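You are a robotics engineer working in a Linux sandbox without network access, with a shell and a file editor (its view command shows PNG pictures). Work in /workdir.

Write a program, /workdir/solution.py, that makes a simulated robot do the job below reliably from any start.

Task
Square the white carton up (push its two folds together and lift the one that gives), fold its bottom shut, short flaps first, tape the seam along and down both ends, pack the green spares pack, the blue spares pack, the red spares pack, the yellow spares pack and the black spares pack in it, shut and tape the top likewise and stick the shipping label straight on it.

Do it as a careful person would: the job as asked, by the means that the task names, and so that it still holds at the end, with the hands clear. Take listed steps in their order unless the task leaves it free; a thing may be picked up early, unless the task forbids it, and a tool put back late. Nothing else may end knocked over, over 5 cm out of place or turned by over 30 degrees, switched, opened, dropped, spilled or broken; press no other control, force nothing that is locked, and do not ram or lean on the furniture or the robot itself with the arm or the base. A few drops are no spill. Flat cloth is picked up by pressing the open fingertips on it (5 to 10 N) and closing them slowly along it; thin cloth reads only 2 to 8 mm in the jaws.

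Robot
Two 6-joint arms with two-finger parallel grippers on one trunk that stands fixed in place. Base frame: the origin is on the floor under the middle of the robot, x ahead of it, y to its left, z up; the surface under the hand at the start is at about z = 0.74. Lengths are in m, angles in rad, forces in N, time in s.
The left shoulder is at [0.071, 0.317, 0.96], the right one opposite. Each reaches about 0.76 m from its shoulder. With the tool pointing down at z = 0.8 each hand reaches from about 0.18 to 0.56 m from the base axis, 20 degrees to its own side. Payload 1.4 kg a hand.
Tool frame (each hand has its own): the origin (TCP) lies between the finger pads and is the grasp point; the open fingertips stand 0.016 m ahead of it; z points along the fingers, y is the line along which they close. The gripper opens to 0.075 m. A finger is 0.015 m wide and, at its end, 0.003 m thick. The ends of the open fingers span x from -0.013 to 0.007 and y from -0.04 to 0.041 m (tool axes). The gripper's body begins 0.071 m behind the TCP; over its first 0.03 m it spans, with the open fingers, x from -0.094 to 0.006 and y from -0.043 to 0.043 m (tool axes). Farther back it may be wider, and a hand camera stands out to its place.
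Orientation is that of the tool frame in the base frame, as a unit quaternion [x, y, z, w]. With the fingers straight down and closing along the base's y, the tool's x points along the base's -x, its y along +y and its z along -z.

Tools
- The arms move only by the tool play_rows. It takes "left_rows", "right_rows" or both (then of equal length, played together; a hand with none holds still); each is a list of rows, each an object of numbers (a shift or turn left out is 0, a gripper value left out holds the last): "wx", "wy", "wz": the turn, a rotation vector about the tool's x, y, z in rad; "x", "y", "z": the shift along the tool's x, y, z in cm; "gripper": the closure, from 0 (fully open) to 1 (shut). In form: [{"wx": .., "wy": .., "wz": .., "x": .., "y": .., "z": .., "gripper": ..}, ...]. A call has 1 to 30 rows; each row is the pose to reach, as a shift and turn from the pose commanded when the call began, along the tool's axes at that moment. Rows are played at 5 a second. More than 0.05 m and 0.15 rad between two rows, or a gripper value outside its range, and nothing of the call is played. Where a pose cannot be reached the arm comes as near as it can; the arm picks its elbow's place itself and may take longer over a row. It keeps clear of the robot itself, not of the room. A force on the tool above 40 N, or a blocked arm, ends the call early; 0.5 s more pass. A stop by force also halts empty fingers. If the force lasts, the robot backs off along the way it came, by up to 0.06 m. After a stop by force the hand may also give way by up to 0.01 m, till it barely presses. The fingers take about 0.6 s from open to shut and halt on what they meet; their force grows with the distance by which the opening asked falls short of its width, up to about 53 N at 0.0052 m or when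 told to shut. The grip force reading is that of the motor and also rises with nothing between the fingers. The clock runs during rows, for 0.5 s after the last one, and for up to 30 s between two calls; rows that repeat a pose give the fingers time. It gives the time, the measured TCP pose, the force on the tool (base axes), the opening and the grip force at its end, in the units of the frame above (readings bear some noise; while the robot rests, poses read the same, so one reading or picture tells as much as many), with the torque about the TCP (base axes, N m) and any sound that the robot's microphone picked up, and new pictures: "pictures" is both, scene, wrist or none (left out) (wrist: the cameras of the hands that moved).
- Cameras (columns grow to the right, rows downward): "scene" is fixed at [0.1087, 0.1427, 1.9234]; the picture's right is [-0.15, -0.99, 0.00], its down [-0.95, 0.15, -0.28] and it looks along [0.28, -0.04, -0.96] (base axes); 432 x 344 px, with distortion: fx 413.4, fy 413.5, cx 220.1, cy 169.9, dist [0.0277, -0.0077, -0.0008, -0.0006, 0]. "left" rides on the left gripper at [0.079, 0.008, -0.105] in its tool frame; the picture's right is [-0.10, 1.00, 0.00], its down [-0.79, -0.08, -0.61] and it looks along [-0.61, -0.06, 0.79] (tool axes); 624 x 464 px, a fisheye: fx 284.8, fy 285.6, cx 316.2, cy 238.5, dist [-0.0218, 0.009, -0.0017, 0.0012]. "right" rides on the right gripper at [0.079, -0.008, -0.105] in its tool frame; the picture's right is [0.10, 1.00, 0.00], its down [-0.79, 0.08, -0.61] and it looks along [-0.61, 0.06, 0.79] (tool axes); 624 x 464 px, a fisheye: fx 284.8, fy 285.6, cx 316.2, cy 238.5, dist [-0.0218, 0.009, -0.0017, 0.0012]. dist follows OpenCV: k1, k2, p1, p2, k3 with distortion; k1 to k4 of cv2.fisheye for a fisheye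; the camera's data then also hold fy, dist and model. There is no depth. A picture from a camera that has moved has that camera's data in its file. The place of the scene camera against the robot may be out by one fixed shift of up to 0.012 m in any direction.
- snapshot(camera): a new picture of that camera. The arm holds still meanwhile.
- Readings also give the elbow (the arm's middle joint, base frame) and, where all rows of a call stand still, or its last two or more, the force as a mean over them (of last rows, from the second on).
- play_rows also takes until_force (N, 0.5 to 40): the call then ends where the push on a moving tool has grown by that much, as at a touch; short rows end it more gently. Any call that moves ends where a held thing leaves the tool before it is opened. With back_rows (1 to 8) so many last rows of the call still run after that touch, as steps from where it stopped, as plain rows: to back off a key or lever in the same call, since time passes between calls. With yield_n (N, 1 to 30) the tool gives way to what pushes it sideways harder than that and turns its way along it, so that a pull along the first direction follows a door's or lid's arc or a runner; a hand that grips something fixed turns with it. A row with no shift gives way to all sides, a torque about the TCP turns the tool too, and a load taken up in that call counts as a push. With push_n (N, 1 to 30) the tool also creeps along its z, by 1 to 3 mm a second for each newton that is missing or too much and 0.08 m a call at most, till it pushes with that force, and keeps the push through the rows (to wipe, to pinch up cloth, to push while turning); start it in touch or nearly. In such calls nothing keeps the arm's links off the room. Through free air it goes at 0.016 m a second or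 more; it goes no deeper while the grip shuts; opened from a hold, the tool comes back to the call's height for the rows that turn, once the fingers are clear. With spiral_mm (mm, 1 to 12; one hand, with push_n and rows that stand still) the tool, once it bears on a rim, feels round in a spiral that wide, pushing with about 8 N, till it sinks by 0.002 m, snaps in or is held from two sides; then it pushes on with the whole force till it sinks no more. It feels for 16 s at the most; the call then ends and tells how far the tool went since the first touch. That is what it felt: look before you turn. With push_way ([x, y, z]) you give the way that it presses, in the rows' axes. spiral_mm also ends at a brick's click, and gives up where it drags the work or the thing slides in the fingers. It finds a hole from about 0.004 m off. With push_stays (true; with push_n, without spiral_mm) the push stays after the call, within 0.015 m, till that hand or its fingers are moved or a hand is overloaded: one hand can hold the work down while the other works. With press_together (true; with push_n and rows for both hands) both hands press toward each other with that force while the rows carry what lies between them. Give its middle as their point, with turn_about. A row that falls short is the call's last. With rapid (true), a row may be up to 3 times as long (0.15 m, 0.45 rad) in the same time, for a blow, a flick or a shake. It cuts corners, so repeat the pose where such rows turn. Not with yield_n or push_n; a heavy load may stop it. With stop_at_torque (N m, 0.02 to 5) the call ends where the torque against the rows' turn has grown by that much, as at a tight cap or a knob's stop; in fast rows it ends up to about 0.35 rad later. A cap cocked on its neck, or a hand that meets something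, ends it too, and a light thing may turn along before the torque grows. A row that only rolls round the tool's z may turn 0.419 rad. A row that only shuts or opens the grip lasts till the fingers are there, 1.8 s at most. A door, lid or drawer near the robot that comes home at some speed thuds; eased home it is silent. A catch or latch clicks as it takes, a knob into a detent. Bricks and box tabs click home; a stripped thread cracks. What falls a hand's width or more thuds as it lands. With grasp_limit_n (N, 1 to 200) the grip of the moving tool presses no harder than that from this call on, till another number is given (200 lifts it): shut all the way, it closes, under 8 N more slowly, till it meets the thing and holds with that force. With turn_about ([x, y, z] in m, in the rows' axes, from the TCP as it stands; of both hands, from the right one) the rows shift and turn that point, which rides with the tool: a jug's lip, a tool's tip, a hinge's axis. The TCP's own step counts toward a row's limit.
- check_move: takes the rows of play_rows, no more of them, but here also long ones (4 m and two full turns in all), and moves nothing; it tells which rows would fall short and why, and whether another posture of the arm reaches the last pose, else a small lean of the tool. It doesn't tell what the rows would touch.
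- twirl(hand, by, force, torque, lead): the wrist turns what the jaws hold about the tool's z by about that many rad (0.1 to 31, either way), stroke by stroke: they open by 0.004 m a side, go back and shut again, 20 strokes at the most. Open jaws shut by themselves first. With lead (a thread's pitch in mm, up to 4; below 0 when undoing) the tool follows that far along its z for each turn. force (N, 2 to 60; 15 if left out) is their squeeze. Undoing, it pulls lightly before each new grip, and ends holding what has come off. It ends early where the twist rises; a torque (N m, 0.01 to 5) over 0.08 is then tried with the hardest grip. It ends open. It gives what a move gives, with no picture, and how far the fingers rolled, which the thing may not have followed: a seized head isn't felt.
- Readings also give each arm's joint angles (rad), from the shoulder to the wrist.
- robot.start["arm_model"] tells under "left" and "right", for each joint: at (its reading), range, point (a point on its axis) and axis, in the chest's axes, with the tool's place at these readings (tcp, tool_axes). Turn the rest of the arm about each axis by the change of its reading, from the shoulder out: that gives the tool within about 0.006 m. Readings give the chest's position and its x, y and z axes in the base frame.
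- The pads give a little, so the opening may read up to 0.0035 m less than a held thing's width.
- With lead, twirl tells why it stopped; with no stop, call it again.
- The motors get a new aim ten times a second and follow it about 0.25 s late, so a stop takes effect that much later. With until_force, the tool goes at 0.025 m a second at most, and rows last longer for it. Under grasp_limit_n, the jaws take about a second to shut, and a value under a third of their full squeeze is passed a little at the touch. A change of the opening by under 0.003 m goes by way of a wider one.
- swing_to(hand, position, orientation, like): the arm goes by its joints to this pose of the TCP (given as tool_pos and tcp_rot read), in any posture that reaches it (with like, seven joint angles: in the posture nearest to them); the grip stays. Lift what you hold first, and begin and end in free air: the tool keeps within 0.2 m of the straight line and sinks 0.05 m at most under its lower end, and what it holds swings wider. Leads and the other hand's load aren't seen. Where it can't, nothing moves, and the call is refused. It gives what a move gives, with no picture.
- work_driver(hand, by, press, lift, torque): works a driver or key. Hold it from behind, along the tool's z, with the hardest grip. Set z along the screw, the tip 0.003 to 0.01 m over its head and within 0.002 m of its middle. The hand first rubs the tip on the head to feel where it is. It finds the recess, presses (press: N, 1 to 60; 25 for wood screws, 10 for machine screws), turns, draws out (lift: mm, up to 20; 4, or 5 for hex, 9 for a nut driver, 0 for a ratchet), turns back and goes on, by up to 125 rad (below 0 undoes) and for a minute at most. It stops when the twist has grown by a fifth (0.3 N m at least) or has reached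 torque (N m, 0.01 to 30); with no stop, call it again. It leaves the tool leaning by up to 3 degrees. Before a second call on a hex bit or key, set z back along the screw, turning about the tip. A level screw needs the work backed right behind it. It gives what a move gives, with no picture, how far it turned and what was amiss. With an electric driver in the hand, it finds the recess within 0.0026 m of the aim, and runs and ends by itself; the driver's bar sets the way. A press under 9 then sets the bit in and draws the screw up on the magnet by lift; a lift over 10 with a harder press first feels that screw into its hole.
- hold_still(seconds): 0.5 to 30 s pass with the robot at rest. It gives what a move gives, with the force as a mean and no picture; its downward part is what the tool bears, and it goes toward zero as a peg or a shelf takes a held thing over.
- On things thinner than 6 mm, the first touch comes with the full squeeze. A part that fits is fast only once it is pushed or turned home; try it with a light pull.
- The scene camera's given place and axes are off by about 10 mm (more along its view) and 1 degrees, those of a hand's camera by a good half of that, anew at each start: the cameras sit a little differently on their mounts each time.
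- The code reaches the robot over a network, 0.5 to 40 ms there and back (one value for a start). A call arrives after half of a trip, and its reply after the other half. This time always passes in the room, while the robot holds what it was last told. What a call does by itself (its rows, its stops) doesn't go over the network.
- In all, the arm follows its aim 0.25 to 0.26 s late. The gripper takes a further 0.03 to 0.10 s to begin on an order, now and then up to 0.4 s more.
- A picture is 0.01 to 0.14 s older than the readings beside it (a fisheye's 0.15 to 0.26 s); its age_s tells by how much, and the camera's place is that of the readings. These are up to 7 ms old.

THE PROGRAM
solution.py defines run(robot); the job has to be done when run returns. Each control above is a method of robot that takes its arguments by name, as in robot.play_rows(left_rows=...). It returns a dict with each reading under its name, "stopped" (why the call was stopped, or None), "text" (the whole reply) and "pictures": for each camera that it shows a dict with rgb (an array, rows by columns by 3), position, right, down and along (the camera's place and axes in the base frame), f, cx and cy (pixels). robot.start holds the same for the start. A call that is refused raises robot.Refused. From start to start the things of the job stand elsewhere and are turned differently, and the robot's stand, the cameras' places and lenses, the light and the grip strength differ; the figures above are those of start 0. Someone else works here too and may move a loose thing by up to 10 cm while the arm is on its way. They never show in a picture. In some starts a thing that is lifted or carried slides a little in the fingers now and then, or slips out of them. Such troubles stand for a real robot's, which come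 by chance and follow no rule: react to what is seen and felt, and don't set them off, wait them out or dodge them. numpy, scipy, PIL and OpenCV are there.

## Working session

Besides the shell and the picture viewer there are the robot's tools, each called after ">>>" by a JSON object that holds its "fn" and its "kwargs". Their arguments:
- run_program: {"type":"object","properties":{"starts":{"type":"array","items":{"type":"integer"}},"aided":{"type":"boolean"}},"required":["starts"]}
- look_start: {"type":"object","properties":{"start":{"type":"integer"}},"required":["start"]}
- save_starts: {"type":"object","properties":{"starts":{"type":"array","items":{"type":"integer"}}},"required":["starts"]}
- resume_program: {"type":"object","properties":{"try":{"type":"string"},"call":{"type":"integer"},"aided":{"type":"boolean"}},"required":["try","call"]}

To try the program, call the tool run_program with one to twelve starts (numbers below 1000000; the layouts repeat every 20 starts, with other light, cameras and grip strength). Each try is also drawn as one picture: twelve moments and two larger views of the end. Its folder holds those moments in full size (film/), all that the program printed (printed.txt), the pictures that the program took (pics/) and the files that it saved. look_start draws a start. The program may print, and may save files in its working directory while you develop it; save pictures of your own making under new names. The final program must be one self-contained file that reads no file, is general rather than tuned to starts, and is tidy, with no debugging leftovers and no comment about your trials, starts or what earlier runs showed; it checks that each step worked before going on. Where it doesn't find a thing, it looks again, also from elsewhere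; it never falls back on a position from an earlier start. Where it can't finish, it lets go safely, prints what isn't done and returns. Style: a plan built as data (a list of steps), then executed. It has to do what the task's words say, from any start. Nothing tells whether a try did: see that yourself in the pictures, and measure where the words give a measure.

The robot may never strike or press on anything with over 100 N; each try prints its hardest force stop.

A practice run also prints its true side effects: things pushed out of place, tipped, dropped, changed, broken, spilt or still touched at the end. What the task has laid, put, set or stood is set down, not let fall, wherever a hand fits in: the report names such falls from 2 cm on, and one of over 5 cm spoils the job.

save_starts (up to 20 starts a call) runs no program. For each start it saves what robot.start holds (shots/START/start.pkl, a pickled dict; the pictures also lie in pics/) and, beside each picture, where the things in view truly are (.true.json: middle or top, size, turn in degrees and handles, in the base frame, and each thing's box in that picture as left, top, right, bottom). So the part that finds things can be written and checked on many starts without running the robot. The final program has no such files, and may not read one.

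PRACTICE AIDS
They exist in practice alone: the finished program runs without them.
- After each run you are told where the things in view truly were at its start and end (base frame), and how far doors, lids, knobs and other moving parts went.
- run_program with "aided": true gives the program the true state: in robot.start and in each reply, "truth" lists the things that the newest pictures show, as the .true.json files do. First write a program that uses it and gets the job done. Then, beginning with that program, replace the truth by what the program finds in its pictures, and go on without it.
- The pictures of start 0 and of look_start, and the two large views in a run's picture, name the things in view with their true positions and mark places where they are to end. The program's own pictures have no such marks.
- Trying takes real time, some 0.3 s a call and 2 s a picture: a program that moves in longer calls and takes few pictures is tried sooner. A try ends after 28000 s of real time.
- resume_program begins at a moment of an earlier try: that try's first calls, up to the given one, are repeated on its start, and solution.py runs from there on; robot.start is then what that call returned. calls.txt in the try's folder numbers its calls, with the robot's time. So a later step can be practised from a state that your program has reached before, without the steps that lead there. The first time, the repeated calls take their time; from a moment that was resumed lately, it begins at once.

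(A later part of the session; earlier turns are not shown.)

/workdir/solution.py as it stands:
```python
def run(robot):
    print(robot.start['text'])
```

View /workdir/runs/121_start149/three.png

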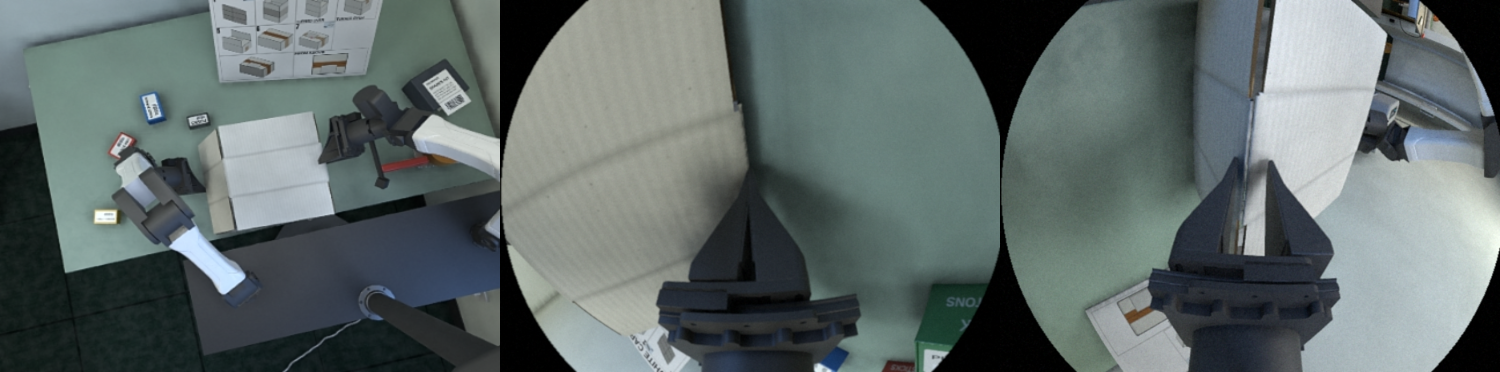

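```bash
cd /workdir/w; python build.py; cd ..; cat src/e_world.py src/f_plan.py | grep -v '^$'
```

```text
lines 2547 longest 165 twice set() unused []
from b_body import *
HALF_WIDTH, HALF_LENGTH, HALF_DEPTH, FLAP, SKIN = 0.087, 0.122, 0.0505, 0.085, 0.002
HALF_TUBE = HALF_DEPTH + FLAP
SHORT_HINGE, FLOOR = -0.0035, 0.009
LEFT_FOLD, RIGHT_FOLD = 0.1178, -0.286
PACKS = {"green": (0.09, 0.052, 0.04), "blue": (0.085, 0.05, 0.032), "red": (0.075, 0.045, 0.026),
         "yellow": (0.062, 0.04, 0.03), "black": (0.06, 0.036, 0.024)}
LABEL = (0.114, 0.076, 0.0)
FEEDER_TOP = 0.075
ROLL, ROLLER, TAPE_WIDTH = np.array([0.13, 0.027, 0.029]), np.array([0.232, -0.03, 0.029]), 0.048
GUN_LIES = {"side": Frame([0, 0, 0]), "other side": Frame([0, 0, 2 * ROLL[2]], rx(np.pi)),
            "back": Frame([0, -ROLL[2], 0.032], ry(rad(-20.5)) @ rx(-np.pi / 2)), "belly": Frame([0, ROLL[2], 0.018], ry(rad(-6.3)) @ rx(np.pi / 2))}
HALF_TABLE = np.array([0.35, 0.625])
def block(size, middle=(0, 0, 0)):
    """The eight corners of a box."""
    return (np.indices((2, 2, 2)).reshape(3, -1).T - 0.5) * size + middle
def resting(size, x=0.0, y=0.0):
    return block(size, (x, y, size[2] / 2))
def corners_of(box, margin=0.0):
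    return Frame(box[:, 3], box[:, :3])(block(2 * (box[:, 4] + margin)))
def drum(middle, radius, heights, count=20):
    return np.array([middle + rz(a) @ [radius, 0, z] for a in np.arange(count) * 2 * np.pi / count for z in heights])
def grid(xs, ys, z=0.0):
    return np.stack(np.broadcast_arrays(np.asarray(xs)[:, None], ys, z), -1)
def patch(half_x, half_y, x=0.0, y=0.0, rim=1.0):
    """Points that fill a rectangle, or a band this wide along the inside of its rim."""
    points = grid(*(np.linspace(-half, half, 1 + int(half / 0.001)) for half in (half_x, half_y))).reshape(-1, 3)
    return points[(np.abs(points[:, :2]) > [half_x - rim, half_y - rim]).any(1)] + [x, y, 0]
def ring(inner, outer, middle):
    points = patch(outer, outer)
    return points[np.abs(2 * np.linalg.norm(points, axis=1) - inner - outer) <= outer - inner] + middle * [1, 1, 0]
class Thing:
    """Something that stands on the table.
    solids are the corners of the boxes that it fills; outlines are (corners, look inside, look outside) of convex parts
    whose edges show in pictures; pattern is (look, height, points) for what shows from above, at one of its yaws (degrees).
    A thing that gets carried has a width in the jaws, and a weight that acts at its middle.
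    """
    def __init__(self, solids, outlines=(), pattern=(), yaws=(), width=0.0, weight=0.0, frame=None):
        self.solids, self.outlines, self.pattern, self.yaws = solids, outlines, pattern, yaws
        self.width, self.weight, self.frame = width, weight, frame
    @property
    def centre(self):
        return np.vstack(self.solids).mean(0)
    @property
    def size(self):
        return np.ptp(np.vstack(self.solids), axis=0)
    def boxes(self):
        return [self.frame.box(np.ptp(part, axis=0), (part.max(0) + part.min(0)) / 2) for part in self.solids]
    def balls(self):
        """Balls, in its own axes, that outline it."""
        balls = []
        for part in self.solids:
            radius = np.clip(np.ptp(part, axis=0).min() / 2, 0.002, 0.016)
            steps = [np.linspace(a + radius, b - radius, 1 + int((b - a) / 0.033)) for a, b in zip(part.min(0), part.max(0))]
            balls += [[*middle, radius] for middle in product(*steps)]
        return np.array(balls)
    def moved(self, frame):
        return Thing(self.solids, self.outlines, frame=frame)
def make_pack(colour, face="label"):
    """A spares pack with its label, its base or a side up."""
    length, width, height = size = np.take(PACKS[colour], (0, 2, 1) if face == "side" else (0, 1, 2))
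    return Thing([resting(size)], [(resting(size), "not table", "table")],
                 [(colour, height, patch(length / 2, width / 2, rim=0.005)),
                  ("pale" if face == "label" else colour, height, patch(length / 2 - 0.008, width / 2 - 0.008)),
                  ("table", height / 2, patch(length / 2 + 0.025, width / 2 + 0.025, rim=0.012))], range(0, 180, 8), width, 0.7)
def make_gun(lie="side"):
    """The tape gun lying in one of its ways, x along the handle from the handle's middle."""
    frame = GUN_LIES[lie]
    roll, roller, tail, neck = frame([ROLL, ROLLER, [-0.035, 0, ROLL[2]], [0.025, 0, ROLL[2]]])
    handle = frame(block((0.124, 0.023, 0.032), (0, 0, ROLL[2])))
    head = [block(np.abs(frame.R.round()) @ size, frame(middle))
            for size, middle in (((0.106, 0.06, 0.056), ROLL), ((0.06, 0.106, 0.056), ROLL), ((0.07, 0.036, 0.056), ROLLER + [-0.021, 0.004, 0]))]
    tape = drum(ROLL, 0.053, (-0.024, 0.024))
    if lie == "side":
        pattern = [("red", 0.045, patch(0.055, 0.008)), ("tape", 0.054, ring(0.039, 0.05, roll)), ("red", 0.055, ring(0, 0.033, roll))]
    elif lie == "other side":
        pattern = [("red", 0.045, patch(0.055, 0.008)), ("tape", 0.054, ring(0.039, 0.05, roll)), ("not tape", 0.055, ring(0, 0.033, roll))]
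    else:
        pattern = [(look, z + radius, patch(*half, x)) for look, (x, _, z), radius, *half in (
            ("red", tail, 0.008, 0.02, 0.01), ("red", neck, 0.008, 0.02, 0.01), ("tape", roll, 0.048, 0.025, 0.021), ("tape", roller, 0.006, 0.006, 0.018))]
        tape = np.r_[tape, drum(ROLLER, 0.013, (-0.024, 0.024), 8)]
    gun = Thing([handle, *head], [(handle, "red", "not red"), (frame(tape), "tape", "table")], pattern, range(0, 360, 8), 0.023 if "side" in lie else 0.054, 3.8)
    gun.lie, gun.height = lie, roll[2] + (0.029 if "side" in lie else 0.053)
    return gun
def make_feeder():
    """The label feeder, x along the offered label from that label's middle and away from its free end."""
    label = block(LABEL, (0, 0, FEEDER_TOP))
    return Thing([resting((0.118, 0.12, FEEDER_TOP), 0.027), label], [(label, "card", "not card")],
                 [("pale", FEEDER_TOP, patch(0.055, 0.036, rim=0.006)), ("black", FEEDER_TOP, patch(0.008, 0.05, 0.07)),
                  ("black", FEEDER_TOP, np.r_[patch(0.04, 0.006, 0.02, 0.048), patch(0.04, 0.006, 0.02, -0.048)]),
                  ("pale", FEEDER_TOP, patch(0.008, 0.034, -0.046))], range(-72, 73, 6))
def make_sheet():
    """The instruction sheet that leans back on its stand, from the middle of its foot."""
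    steps = [resting((0.2 - 0.025 * k, 0.43, 0.045 * (k + 1)), 0.1 + 0.0125 * k) for k in range(6)]
    face = np.array([[0.15 * k, y, 0.003 + 0.255 * k] for y in (-0.21, 0.21) for k in (0, 1)])
    return Thing(steps, [(face, "card", "table")],
                 [("card", 0, patch(0.008, 0.2, 0.012)), ("table", 0, patch(0.008, 0.2, -0.012))]
                 + [(look, 0, patch(0.008, 0.015, 0.012, side * y)) for look, y in (("card", 0.19), ("table", 0.232)) for side in (1, -1)], range(-21, 22, 3))
def make_table():
    """The table from its middle, with the wall that may stand at its right end."""
    end = -HALF_TABLE[1]
    return Thing([block((2.0, 0.2, 2.0), (0, end - 0.1, 0))], [],
                 [("table", 0, patch(*HALF_TABLE - 0.002, rim=0.024)), ("not table", 0, patch(*HALF_TABLE + 0.026, rim=0.024)),
                  ("table", 0, patch(0.3, 0.012, 0, end + 0.014)), ("not table", 0, patch(0.3, 0.012, 0, end - 0.014))], range(-4, 5))
def overturned(name):
    """The other ways in which a thing may lie once it has fallen."""
    if name in PACKS:
        return [make_pack(name, face) for face in ("label", "side", "base")]
    return [make_gun(lie) for lie in GUN_LIES if name == "gun"]
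def tipped(lie):
    """How the tape gun is leaned from one way of lying, so that it settles on its proper side, or from the other side on its back."""
    on, angle = {"side": (lie, 0), "back": (lie, 60), "belly": (lie, -60), "other side": ("back", -18)}[lie]
    edge, upright, lying = -Y * np.sign(angle) * ROLL[2], GUN_LIES[on], GUN_LIES[lie].inverse()
    return Frame(edge, rx(rad(angle))).then(upright.p - edge, upright.R).then(lying.p, lying.R)
UNSEEN = Thing([resting((1.0, 2.0, 0.08), 0.6), resting((0.5, 2.0, 0.3), 0.8), block((2.0, 0.2, 2.0), (0.5, -0.57, 0))], frame=standing(0, 0, 0))
FLAP_WAYS = {"far": X, "near": -X, "left": Y, "right": -Y}
FLAT_SECTION = [(LEFT_FOLD, 0), (LEFT_FOLD, 0.0078), (-0.05, 0.0137), (RIGHT_FOLD, 0.0137), (RIGHT_FOLD, 0.006), (-0.12, 0)]
SECTION = [(a * (HALF_WIDTH + notch), b * (HALF_LENGTH - notch)) for a, b, notch in product((1, -1), (1, -1), (SKIN, -SKIN))]
class Carton(Thing):
    """The carton; its frame lies on the table under its body's middle, y along its long side.
    Its stance is flat, tube (lying, both ends open), on flaps (bottom up), on side (bottom shut) or upright; slant is
    the angle between its walls; flaps holds the angles, in degrees, of the flaps that are uppermost.
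    """
    def __init__(self, frame, stance="flat", slant=90, shut=0):
        self.frame, self.stance, self.slant = frame, stance, 2 if stance == "flat" else slant
        self.flaps = dict.fromkeys(FLAP_WAYS, shut) if stance in ("on flaps", "upright") else {}
        self.hollow = False
    def but(self, **changes):
        other = deepcopy(self)
        vars(other).update(changes)
        return other
    def off(self, other):
        """How far its ends are from those of another."""
        ends = [Y * HALF_LENGTH, -Y * HALF_LENGTH]
        return np.linalg.norm(self.frame(ends) - other.frame(ends), axis=1).max()
    @property
    def solids(self):
        if self.stance == "flat":
            return [np.array([[x, y, z] for x in (-HALF_TUBE, HALF_TUBE) for y, z in FLAT_SECTION])]
        if self.stance in ("tube", "on side"):
            ends = -HALF_TUBE, HALF_TUBE if self.stance == "tube" else HALF_DEPTH + SKIN
            wall = rx(rad(90 - self.slant))[:, 2]
            return [np.array([[x, y, 0] + wall * (z + HALF_WIDTH + SKIN) for x in ends for z, y in SECTION])]
        return [np.array([self.skew[:, 0] * x + [0, y, z] for x, y in SECTION for z in (0, self.top.p[2] - TABLE + SKIN)])]
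    @property
    def skew(self):
        """How the end walls of the standing carton are turned out of square."""
        return rz(rad(self.slant - 90))
    @property
    def outlines(self):
        looks = ("card", "not card") if self.stance == "flat" else ("wall", "table")
        return [(np.vstack(self.solids + [self.frame.local(flap) for flap in self.raised()]), *looks)]
    @property
    def middle(self):
        return self.frame.then(UP * {"on flaps": HALF_TUBE + 0.0005, "upright": HALF_DEPTH + SKIN}.get(self.stance, HALF_WIDTH + SKIN))
    @property
    def top(self):
        """A frame between the hinges of the upper long flaps."""
        return self.middle.then(UP * HALF_DEPTH)
    def flap_boxes(self):
        boxes = []
        for name, angle in self.flaps.items():
            way = FLAP_WAYS[name]
            out, half = (HALF_WIDTH, HALF_LENGTH) if way[0] else (HALF_LENGTH, HALF_WIDTH)
            place, facing = (self.skew @ way * out, way) if way[0] else (way * out + UP * SHORT_HINGE, self.skew @ way)
            hinge = self.top.then(place, axes(UP, facing) @ ry(-rad(angle)))
            boxes.append(hinge.box((2 * SKIN, 2 * half - 0.01, FLAP), UP * FLAP / 2))
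        return boxes
    def raised(self):
        """The corners of the flaps that stand straight up."""
        return [corners_of(box) for box, angle in zip(self.flap_boxes(), self.flaps.values()) if angle == 0]
    def boxes(self):
        if not self.hollow:
            return super().boxes() + self.flap_boxes()
        height = self.top.p[2] - TABLE + FLAP
        return [self.frame.box(np.where(way, 0.02, [0.2, 0.27, height]), way * [HALF_WIDTH + 0.008, HALF_LENGTH + 0.008, 0] + UP * height / 2)
                for way in FLAP_WAYS.values()]
FLAT_MIDDLE = (LEFT_FOLD + RIGHT_FOLD) / 2
FLAT_PATTERN = [("card", 0.01, patch(0.133, 0.2, rim=0.04)), ("not card", 0.0, patch(0.16, 0.227, rim=0.022))]
from b_rig import *
from e_world import *
from scipy.sparse.csgraph import dijkstra
LEVER = np.array([0.45, 0.45, 0.35, 0.25, 0.2, 0.12])
ROOMY, TIGHT = 0.025, -0.008
BENT_ELBOW = np.array([0, 0, 0.35, 0, 0, 0])
EASING = 0.05, 0.035, 0.022, 0.012, 0.005
UPPER_ARM, FINGERS, PALM_END = slice(8), slice(15, 35), 47
class Planner:
    """Finds poses and ways that are within reach and clear of the robot and of the things on the table."""
    def __init__(self, rig, things):
        self.rig, self.things = rig, things
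        self.dice = np.random.default_rng(0)
    def outline(self, arm, q, strain=0.0, width=None, burden=None):
        """Balls that outline an arm, its hand and its load, and last the palm where the robot itself reckons it to be."""
        tool = np.r_[hand_balls(arm.width if width is None else width), arm.burden if burden is None else burden]
        limbs, palm = arm_balls(arm.hand, q + strain)
        return np.r_[limbs, Frame(*arm.pose(q)).balls(tool), palm]
    def posed(self, arm, goal=None, **shape):
        goal = goal or arm.goal
        q = arm.motors(goal)[0]
        return self.outline(arm, q, arm.strain(q, goal), **shape)
    def gauge(self, arm, touch=(), things=None, partner=None, **shape):
        """A function that gives the arm's least gap at given motor angles; fingers and load may touch the named things."""
        things = self.things if things is None else things
        hard = np.array(TRUNK + [box for name, thing in things.items() if name not in touch for box in thing.boxes()])
        soft = np.array([box for name in touch if name in things for box in things[name].boxes()])
        if partner is None:
            partner = self.posed(self.rig.other(arm))
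        def gap(q, strain=0.0):
            whole = self.outline(arm, q, strain, **shape)
            balls = whole[:-len(PALM)]
            body = np.delete(balls[:PALM_END], FINGERS, 0)[2:]
            above = balls[:, 2] - balls[:, 3] - TABLE
            least = min(box_gaps(balls[2:], hard).min(), above.min() + (ROOMY if touch else 0), above[FINGERS.stop:PALM_END].min(),
                        ball_gaps(balls[FINGERS.start:], balls[UPPER_ARM]).min() + 0.01, *(0.25 * np.linalg.norm((q - bad) * LEVER) for bad in arm.refused))
            if len(soft):
                least = min(least, box_gaps(body, soft).min())
            return min(least, ball_gaps(whole, partner).min()) if len(partner) else least
        return gap
    def rate(self, arm, goals, gap, beat=-1.0):
        """The least room, in metres, that these goals leave to joint limits and obstacles."""
        least, angles = ROOMY, []
        for goal in goals:
            q, margin = arm.motors(goal)
            least = min(least, 0.15 * margin)
            if least <= beat:
                return least
            angles.append(q)
        for q, goal in zip(angles, goals):
            least = min(least, gap(q, arm.strain(q, goal) if goal.push.any() else 0.0))
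            if least <= beat:
                break
        return least
    def best(self, arm, options, goals_for, beat=-1.0, enough=ROOMY, **scene):
        """The room left by the option whose goals leave the most, and that option; earlier ones are preferred."""
        gap, choice = self.gauge(arm, **scene), None
        for option in options:
            room = self.rate(arm, goals_for(*option), gap, beat + 0.001)
            if room > beat + 0.001:
                beat, choice = room, option
                if room >= enough - 0.001:
                    break
        return beat, choice
    def choose(self, arm, what, options, goals_for, **scene):
        room, choice = self.best(arm, options, goals_for, TIGHT, **scene)
        if choice is None:
            raise Trouble(f"the {arm.hand} hand has no room to {what}")
        return choice
    def over_table(self, arm, q):
        """How far a carried thing is inside the part of the table on which it would stay if it fell."""
        if not arm.load:
            return ROOMY
        spot = self.things["table"].frame.local(Frame(*arm.pose(q))(arm.load[1]))
        return np.min(HALF_TABLE - np.abs(spot[:2])) - 0.06
    def route(self, arm, goal, **scene):
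        """Goals that take the arm by its joints to a goal, round whatever is in the way and gently into a tight place."""
        clear = self.gauge(arm, width=max(arm.width, opening(goal.grip)) if goal.grip is not None else None, **scene)
        gap = lambda q: np.array([clear(q), self.over_table(arm, q)])
        ends = np.array([arm.motors(arm.goal)[0], arm.motors(goal)[0]])
        slack = np.array([gap(q) for q in ends])
        def free(q):
            wanted = slack + 10 * (room - 0.007) * np.linalg.norm((ends - q) * LEVER, axis=1, keepdims=True)
            return np.all(gap(q) > np.minimum(room, wanted.min(0)) - [0.004, 0.004 + 3 * (ROOMY - room)])
        def passable(a, b):
            steps = np.linspace(a, b, 3 + int(np.linalg.norm((b - a) * LEVER) / 0.02))[1:-1]
            return all(map(free, steps[self.dice.permutation(len(steps))]))
        nodes, verdicts = list(ends), {}
        for count, room in ((0, ROOMY), (40, ROOMY), (80, ROOMY), (80, 0.018), (120, 0.012), (160, 0.008)):
            verdicts = {leg: True for leg in verdicts if verdicts[leg]}
            for scatter in self.dice.choice([0, 0.03, 0.03], count):
                end = (arm.goal, goal)[self.dice.integers(2)]
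                shift = UP * self.dice.uniform(0, 0.2) - end.R[:, 2] * self.dice.uniform(0, 3 * scatter) + self.dice.normal(0, scatter, 3)
                q = arm.motors(end.but(shift))[0]
                q = q + self.dice.integers(2) * (self.dice.random(6) * (ends[self.dice.integers(2)] - q) + self.dice.normal(0, count / 300, 6))
                q = np.clip(q, Q_LOW + 0.08 + BENT_ELBOW, Q_HIGH - 0.08)
                if free(q) and np.allclose(arm.motors(Goal(*arm.pose(q)))[0], q):
                    nodes.append(q)
            cost = np.linalg.norm((np.array(nodes)[:, None] - nodes) * LEVER, axis=2) + 0.02
            while True:
                for (i, j), verdict in verdicts.items():
                    cost[i, j] = cost[j, i] = cost[i, j] * verdict
                before = dijkstra(cost, indices=1, return_predecessors=True)[1]
                if before[0] < 0:
                    break
                path = [0]
                while path[-1] != 1:
                    leg = tuple(sorted((path[-1], before[path[-1]])))
                    if leg not in verdicts:
                        verdicts[leg] = passable(nodes[leg[0]], nodes[leg[1]])
                    if not verdicts[leg]:
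                        break
                    path.append(before[path[-1]])
                else:
                    last = nodes[path[-2]] - ends[1]
                    length = np.linalg.norm(last * LEVER)
                    easing = [ends[1] + last * rest / length for rest in EASING if rest < length and slack[1, 0] < 0.018]
                    return [Goal(*arm.pose(q)) for q in [nodes[k] for k in path[1:-1]] + easing] + [goal]
        raise Trouble(f"the {arm.hand} hand finds no clear way to {goal.spot.round(3)}")
    def go(self, goals, rest=0, speed=0.22, **scene):
        """Take the arms to their goals through free air: together if that is clear, else one after the other."""
        pace = dict(speed=speed, spin=0.72, by_joints=True, rest=rest)
        if len(goals) == 2:
            ways = {arm: self.route(arm, goal, partner=(), **scene) for arm, goal in goals.items()}
            legs = max(map(len, ways.values()))
            tracks = []
            for arm, way in ways.items():
                angles = [arm.motors(goal)[0] for goal in [arm.goal] + way + way[-1:] * (legs - len(way))]
                tracks.append([self.outline(arm, q) for a, b in zip(angles, angles[1:]) for q in np.linspace(a, b, 16)])
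            gaps = [ball_gaps(*pair).min() for pair in zip(*tracks)]
            if min(gaps) > min(ROOMY, gaps[0], gaps[-1]) - 0.002:
                return self.rig.move(ways, **pace)
            if ball_gaps(tracks[0][-1], tracks[1][0]).min() < ball_gaps(tracks[0][0], tracks[1][-1]).min():
                goals = dict(reversed(goals.items()))
        for arm, goal in goals.items():
            self.rig.move({arm: self.route(arm, goal, **scene)}, **pace)
    def viewpoint(self, arm, target, distance, slope, swing, roll=0):
        """The goal that has the hand's camera look at a target, which shows a little above the fingers."""
        x, y = (target - arm_base(arm.hand))[:2]
        sight = rz(np.arctan2(y, x) - arm.side * rad(swing)) @ ry(rad(slope)) @ axes(X, -Y) @ rz(arm.side * rad(roll))
        return Goal(target - sight[:, 2] * distance, sight @ rx(-0.25) @ arm.eye[1].T, arm.eye[0])
    def varied_views(self, arm, target, count):
        """Clear viewpoints that differ as much as may be in the joints, in an order that is short to travel."""
        gap = self.gauge(arm)
        goals = [self.viewpoint(arm, target, *option) for option in product((0.34, 0.42), (42, 55, 70), (-30, 0, 30, 60), (-80, -40, 0, 40, 80))]
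        goals = [goal for goal in goals if self.rate(arm, [goal], gap, 0.02) > 0.02]
        angles = np.array([arm.motors(goal)[0] for goal in [arm.goal] + goals]) * [1, 1, 1, 1, 1.3, 0.8]
        apart = np.linalg.norm(angles[:, None] - angles, axis=2)
        chosen, tour = [0], [0]
        while len(chosen) <= count:
            chosen.append(np.argmax(apart[chosen].min(0)))
        while len(tour) < len(set(chosen)):
            tour.append(min(set(chosen) - set(tour), key=apart[tour[-1]].__getitem__))
        return [goals[k - 1] for k in tour[1:]]
def at_rest(arm, swing=0):
    outward = rz(arm.side * rad(swing))
    return Goal(arm_base(arm.hand) + outward @ [0.21, 0.03 * arm.side, 0.03], outward @ rz(-arm.side * 0.8) @ DOWN)
```

```bash
cd /workdir/w; grep -n "#" ../solution.py | grep -v '# -----' | cut -c1-170; python -m pyflakes ../solution.py 2>&1 | head; grep -n "open(\|pickle\|imwrite\|truth" ../solution.py | head; (time timeout 500 python dry2.py 0 3 7) 2>&1 | tail -12
```

```text
128:# Balls that outline the upper arm and the forearm, from the elbow, and the wrist's housing, from the knuckle.
1264:# The way of the fingertips that hold the label: along it and over it, from where they are when it lies flat.
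1269:# The roller's way: along the seam, height over the top, the gun's lean, push along the seam, push down.
1522:# Where the carton is worked on: its stance there, the work, and the places (x, y, yaw) to choose from.
1766:# What is looked for at first: by which hand, and between which corners.
1770:# Gaps wished for round the tape gun, the widest first: to other things, to the work, and for the hand that takes it.
python3.13: No module named pyflakes
2102:def pry_open(job):
2131:    pry_open(job)
0:p(37,15,17) s(42,0,0) t(42,0,0) b(47,-8,4) p(44,8,0) t(47,-11,0) l(42,0,0) G(52,-36,-130) spare 0.036 DONE sim 897 calls 351 cpu 23
   
3:p(35,19,1) s(44,4,0) t(42,0,0) b(47,-8,4) p(44,8,0) t(47,-10,0) l(48,8,0) G(23,-22,-90) spare 0.051 DONE sim 849 calls 324 cpu 25
   slide:162 r box 0.0; peel_label:16 r hit -0.007
7:p(45,14,2) s(42,0,0) t(42,0,0) b(47,-8,4) p(44,8,0) t(47,-11,0) l(42,0,0) G(34,-30,-80) spare 0.022 DONE sim 884 calls 329 cpu 22
   peel_label:16 r hit -0.009

real	0m45.350s
user	1m9.678s
sys	0m0.281s
```

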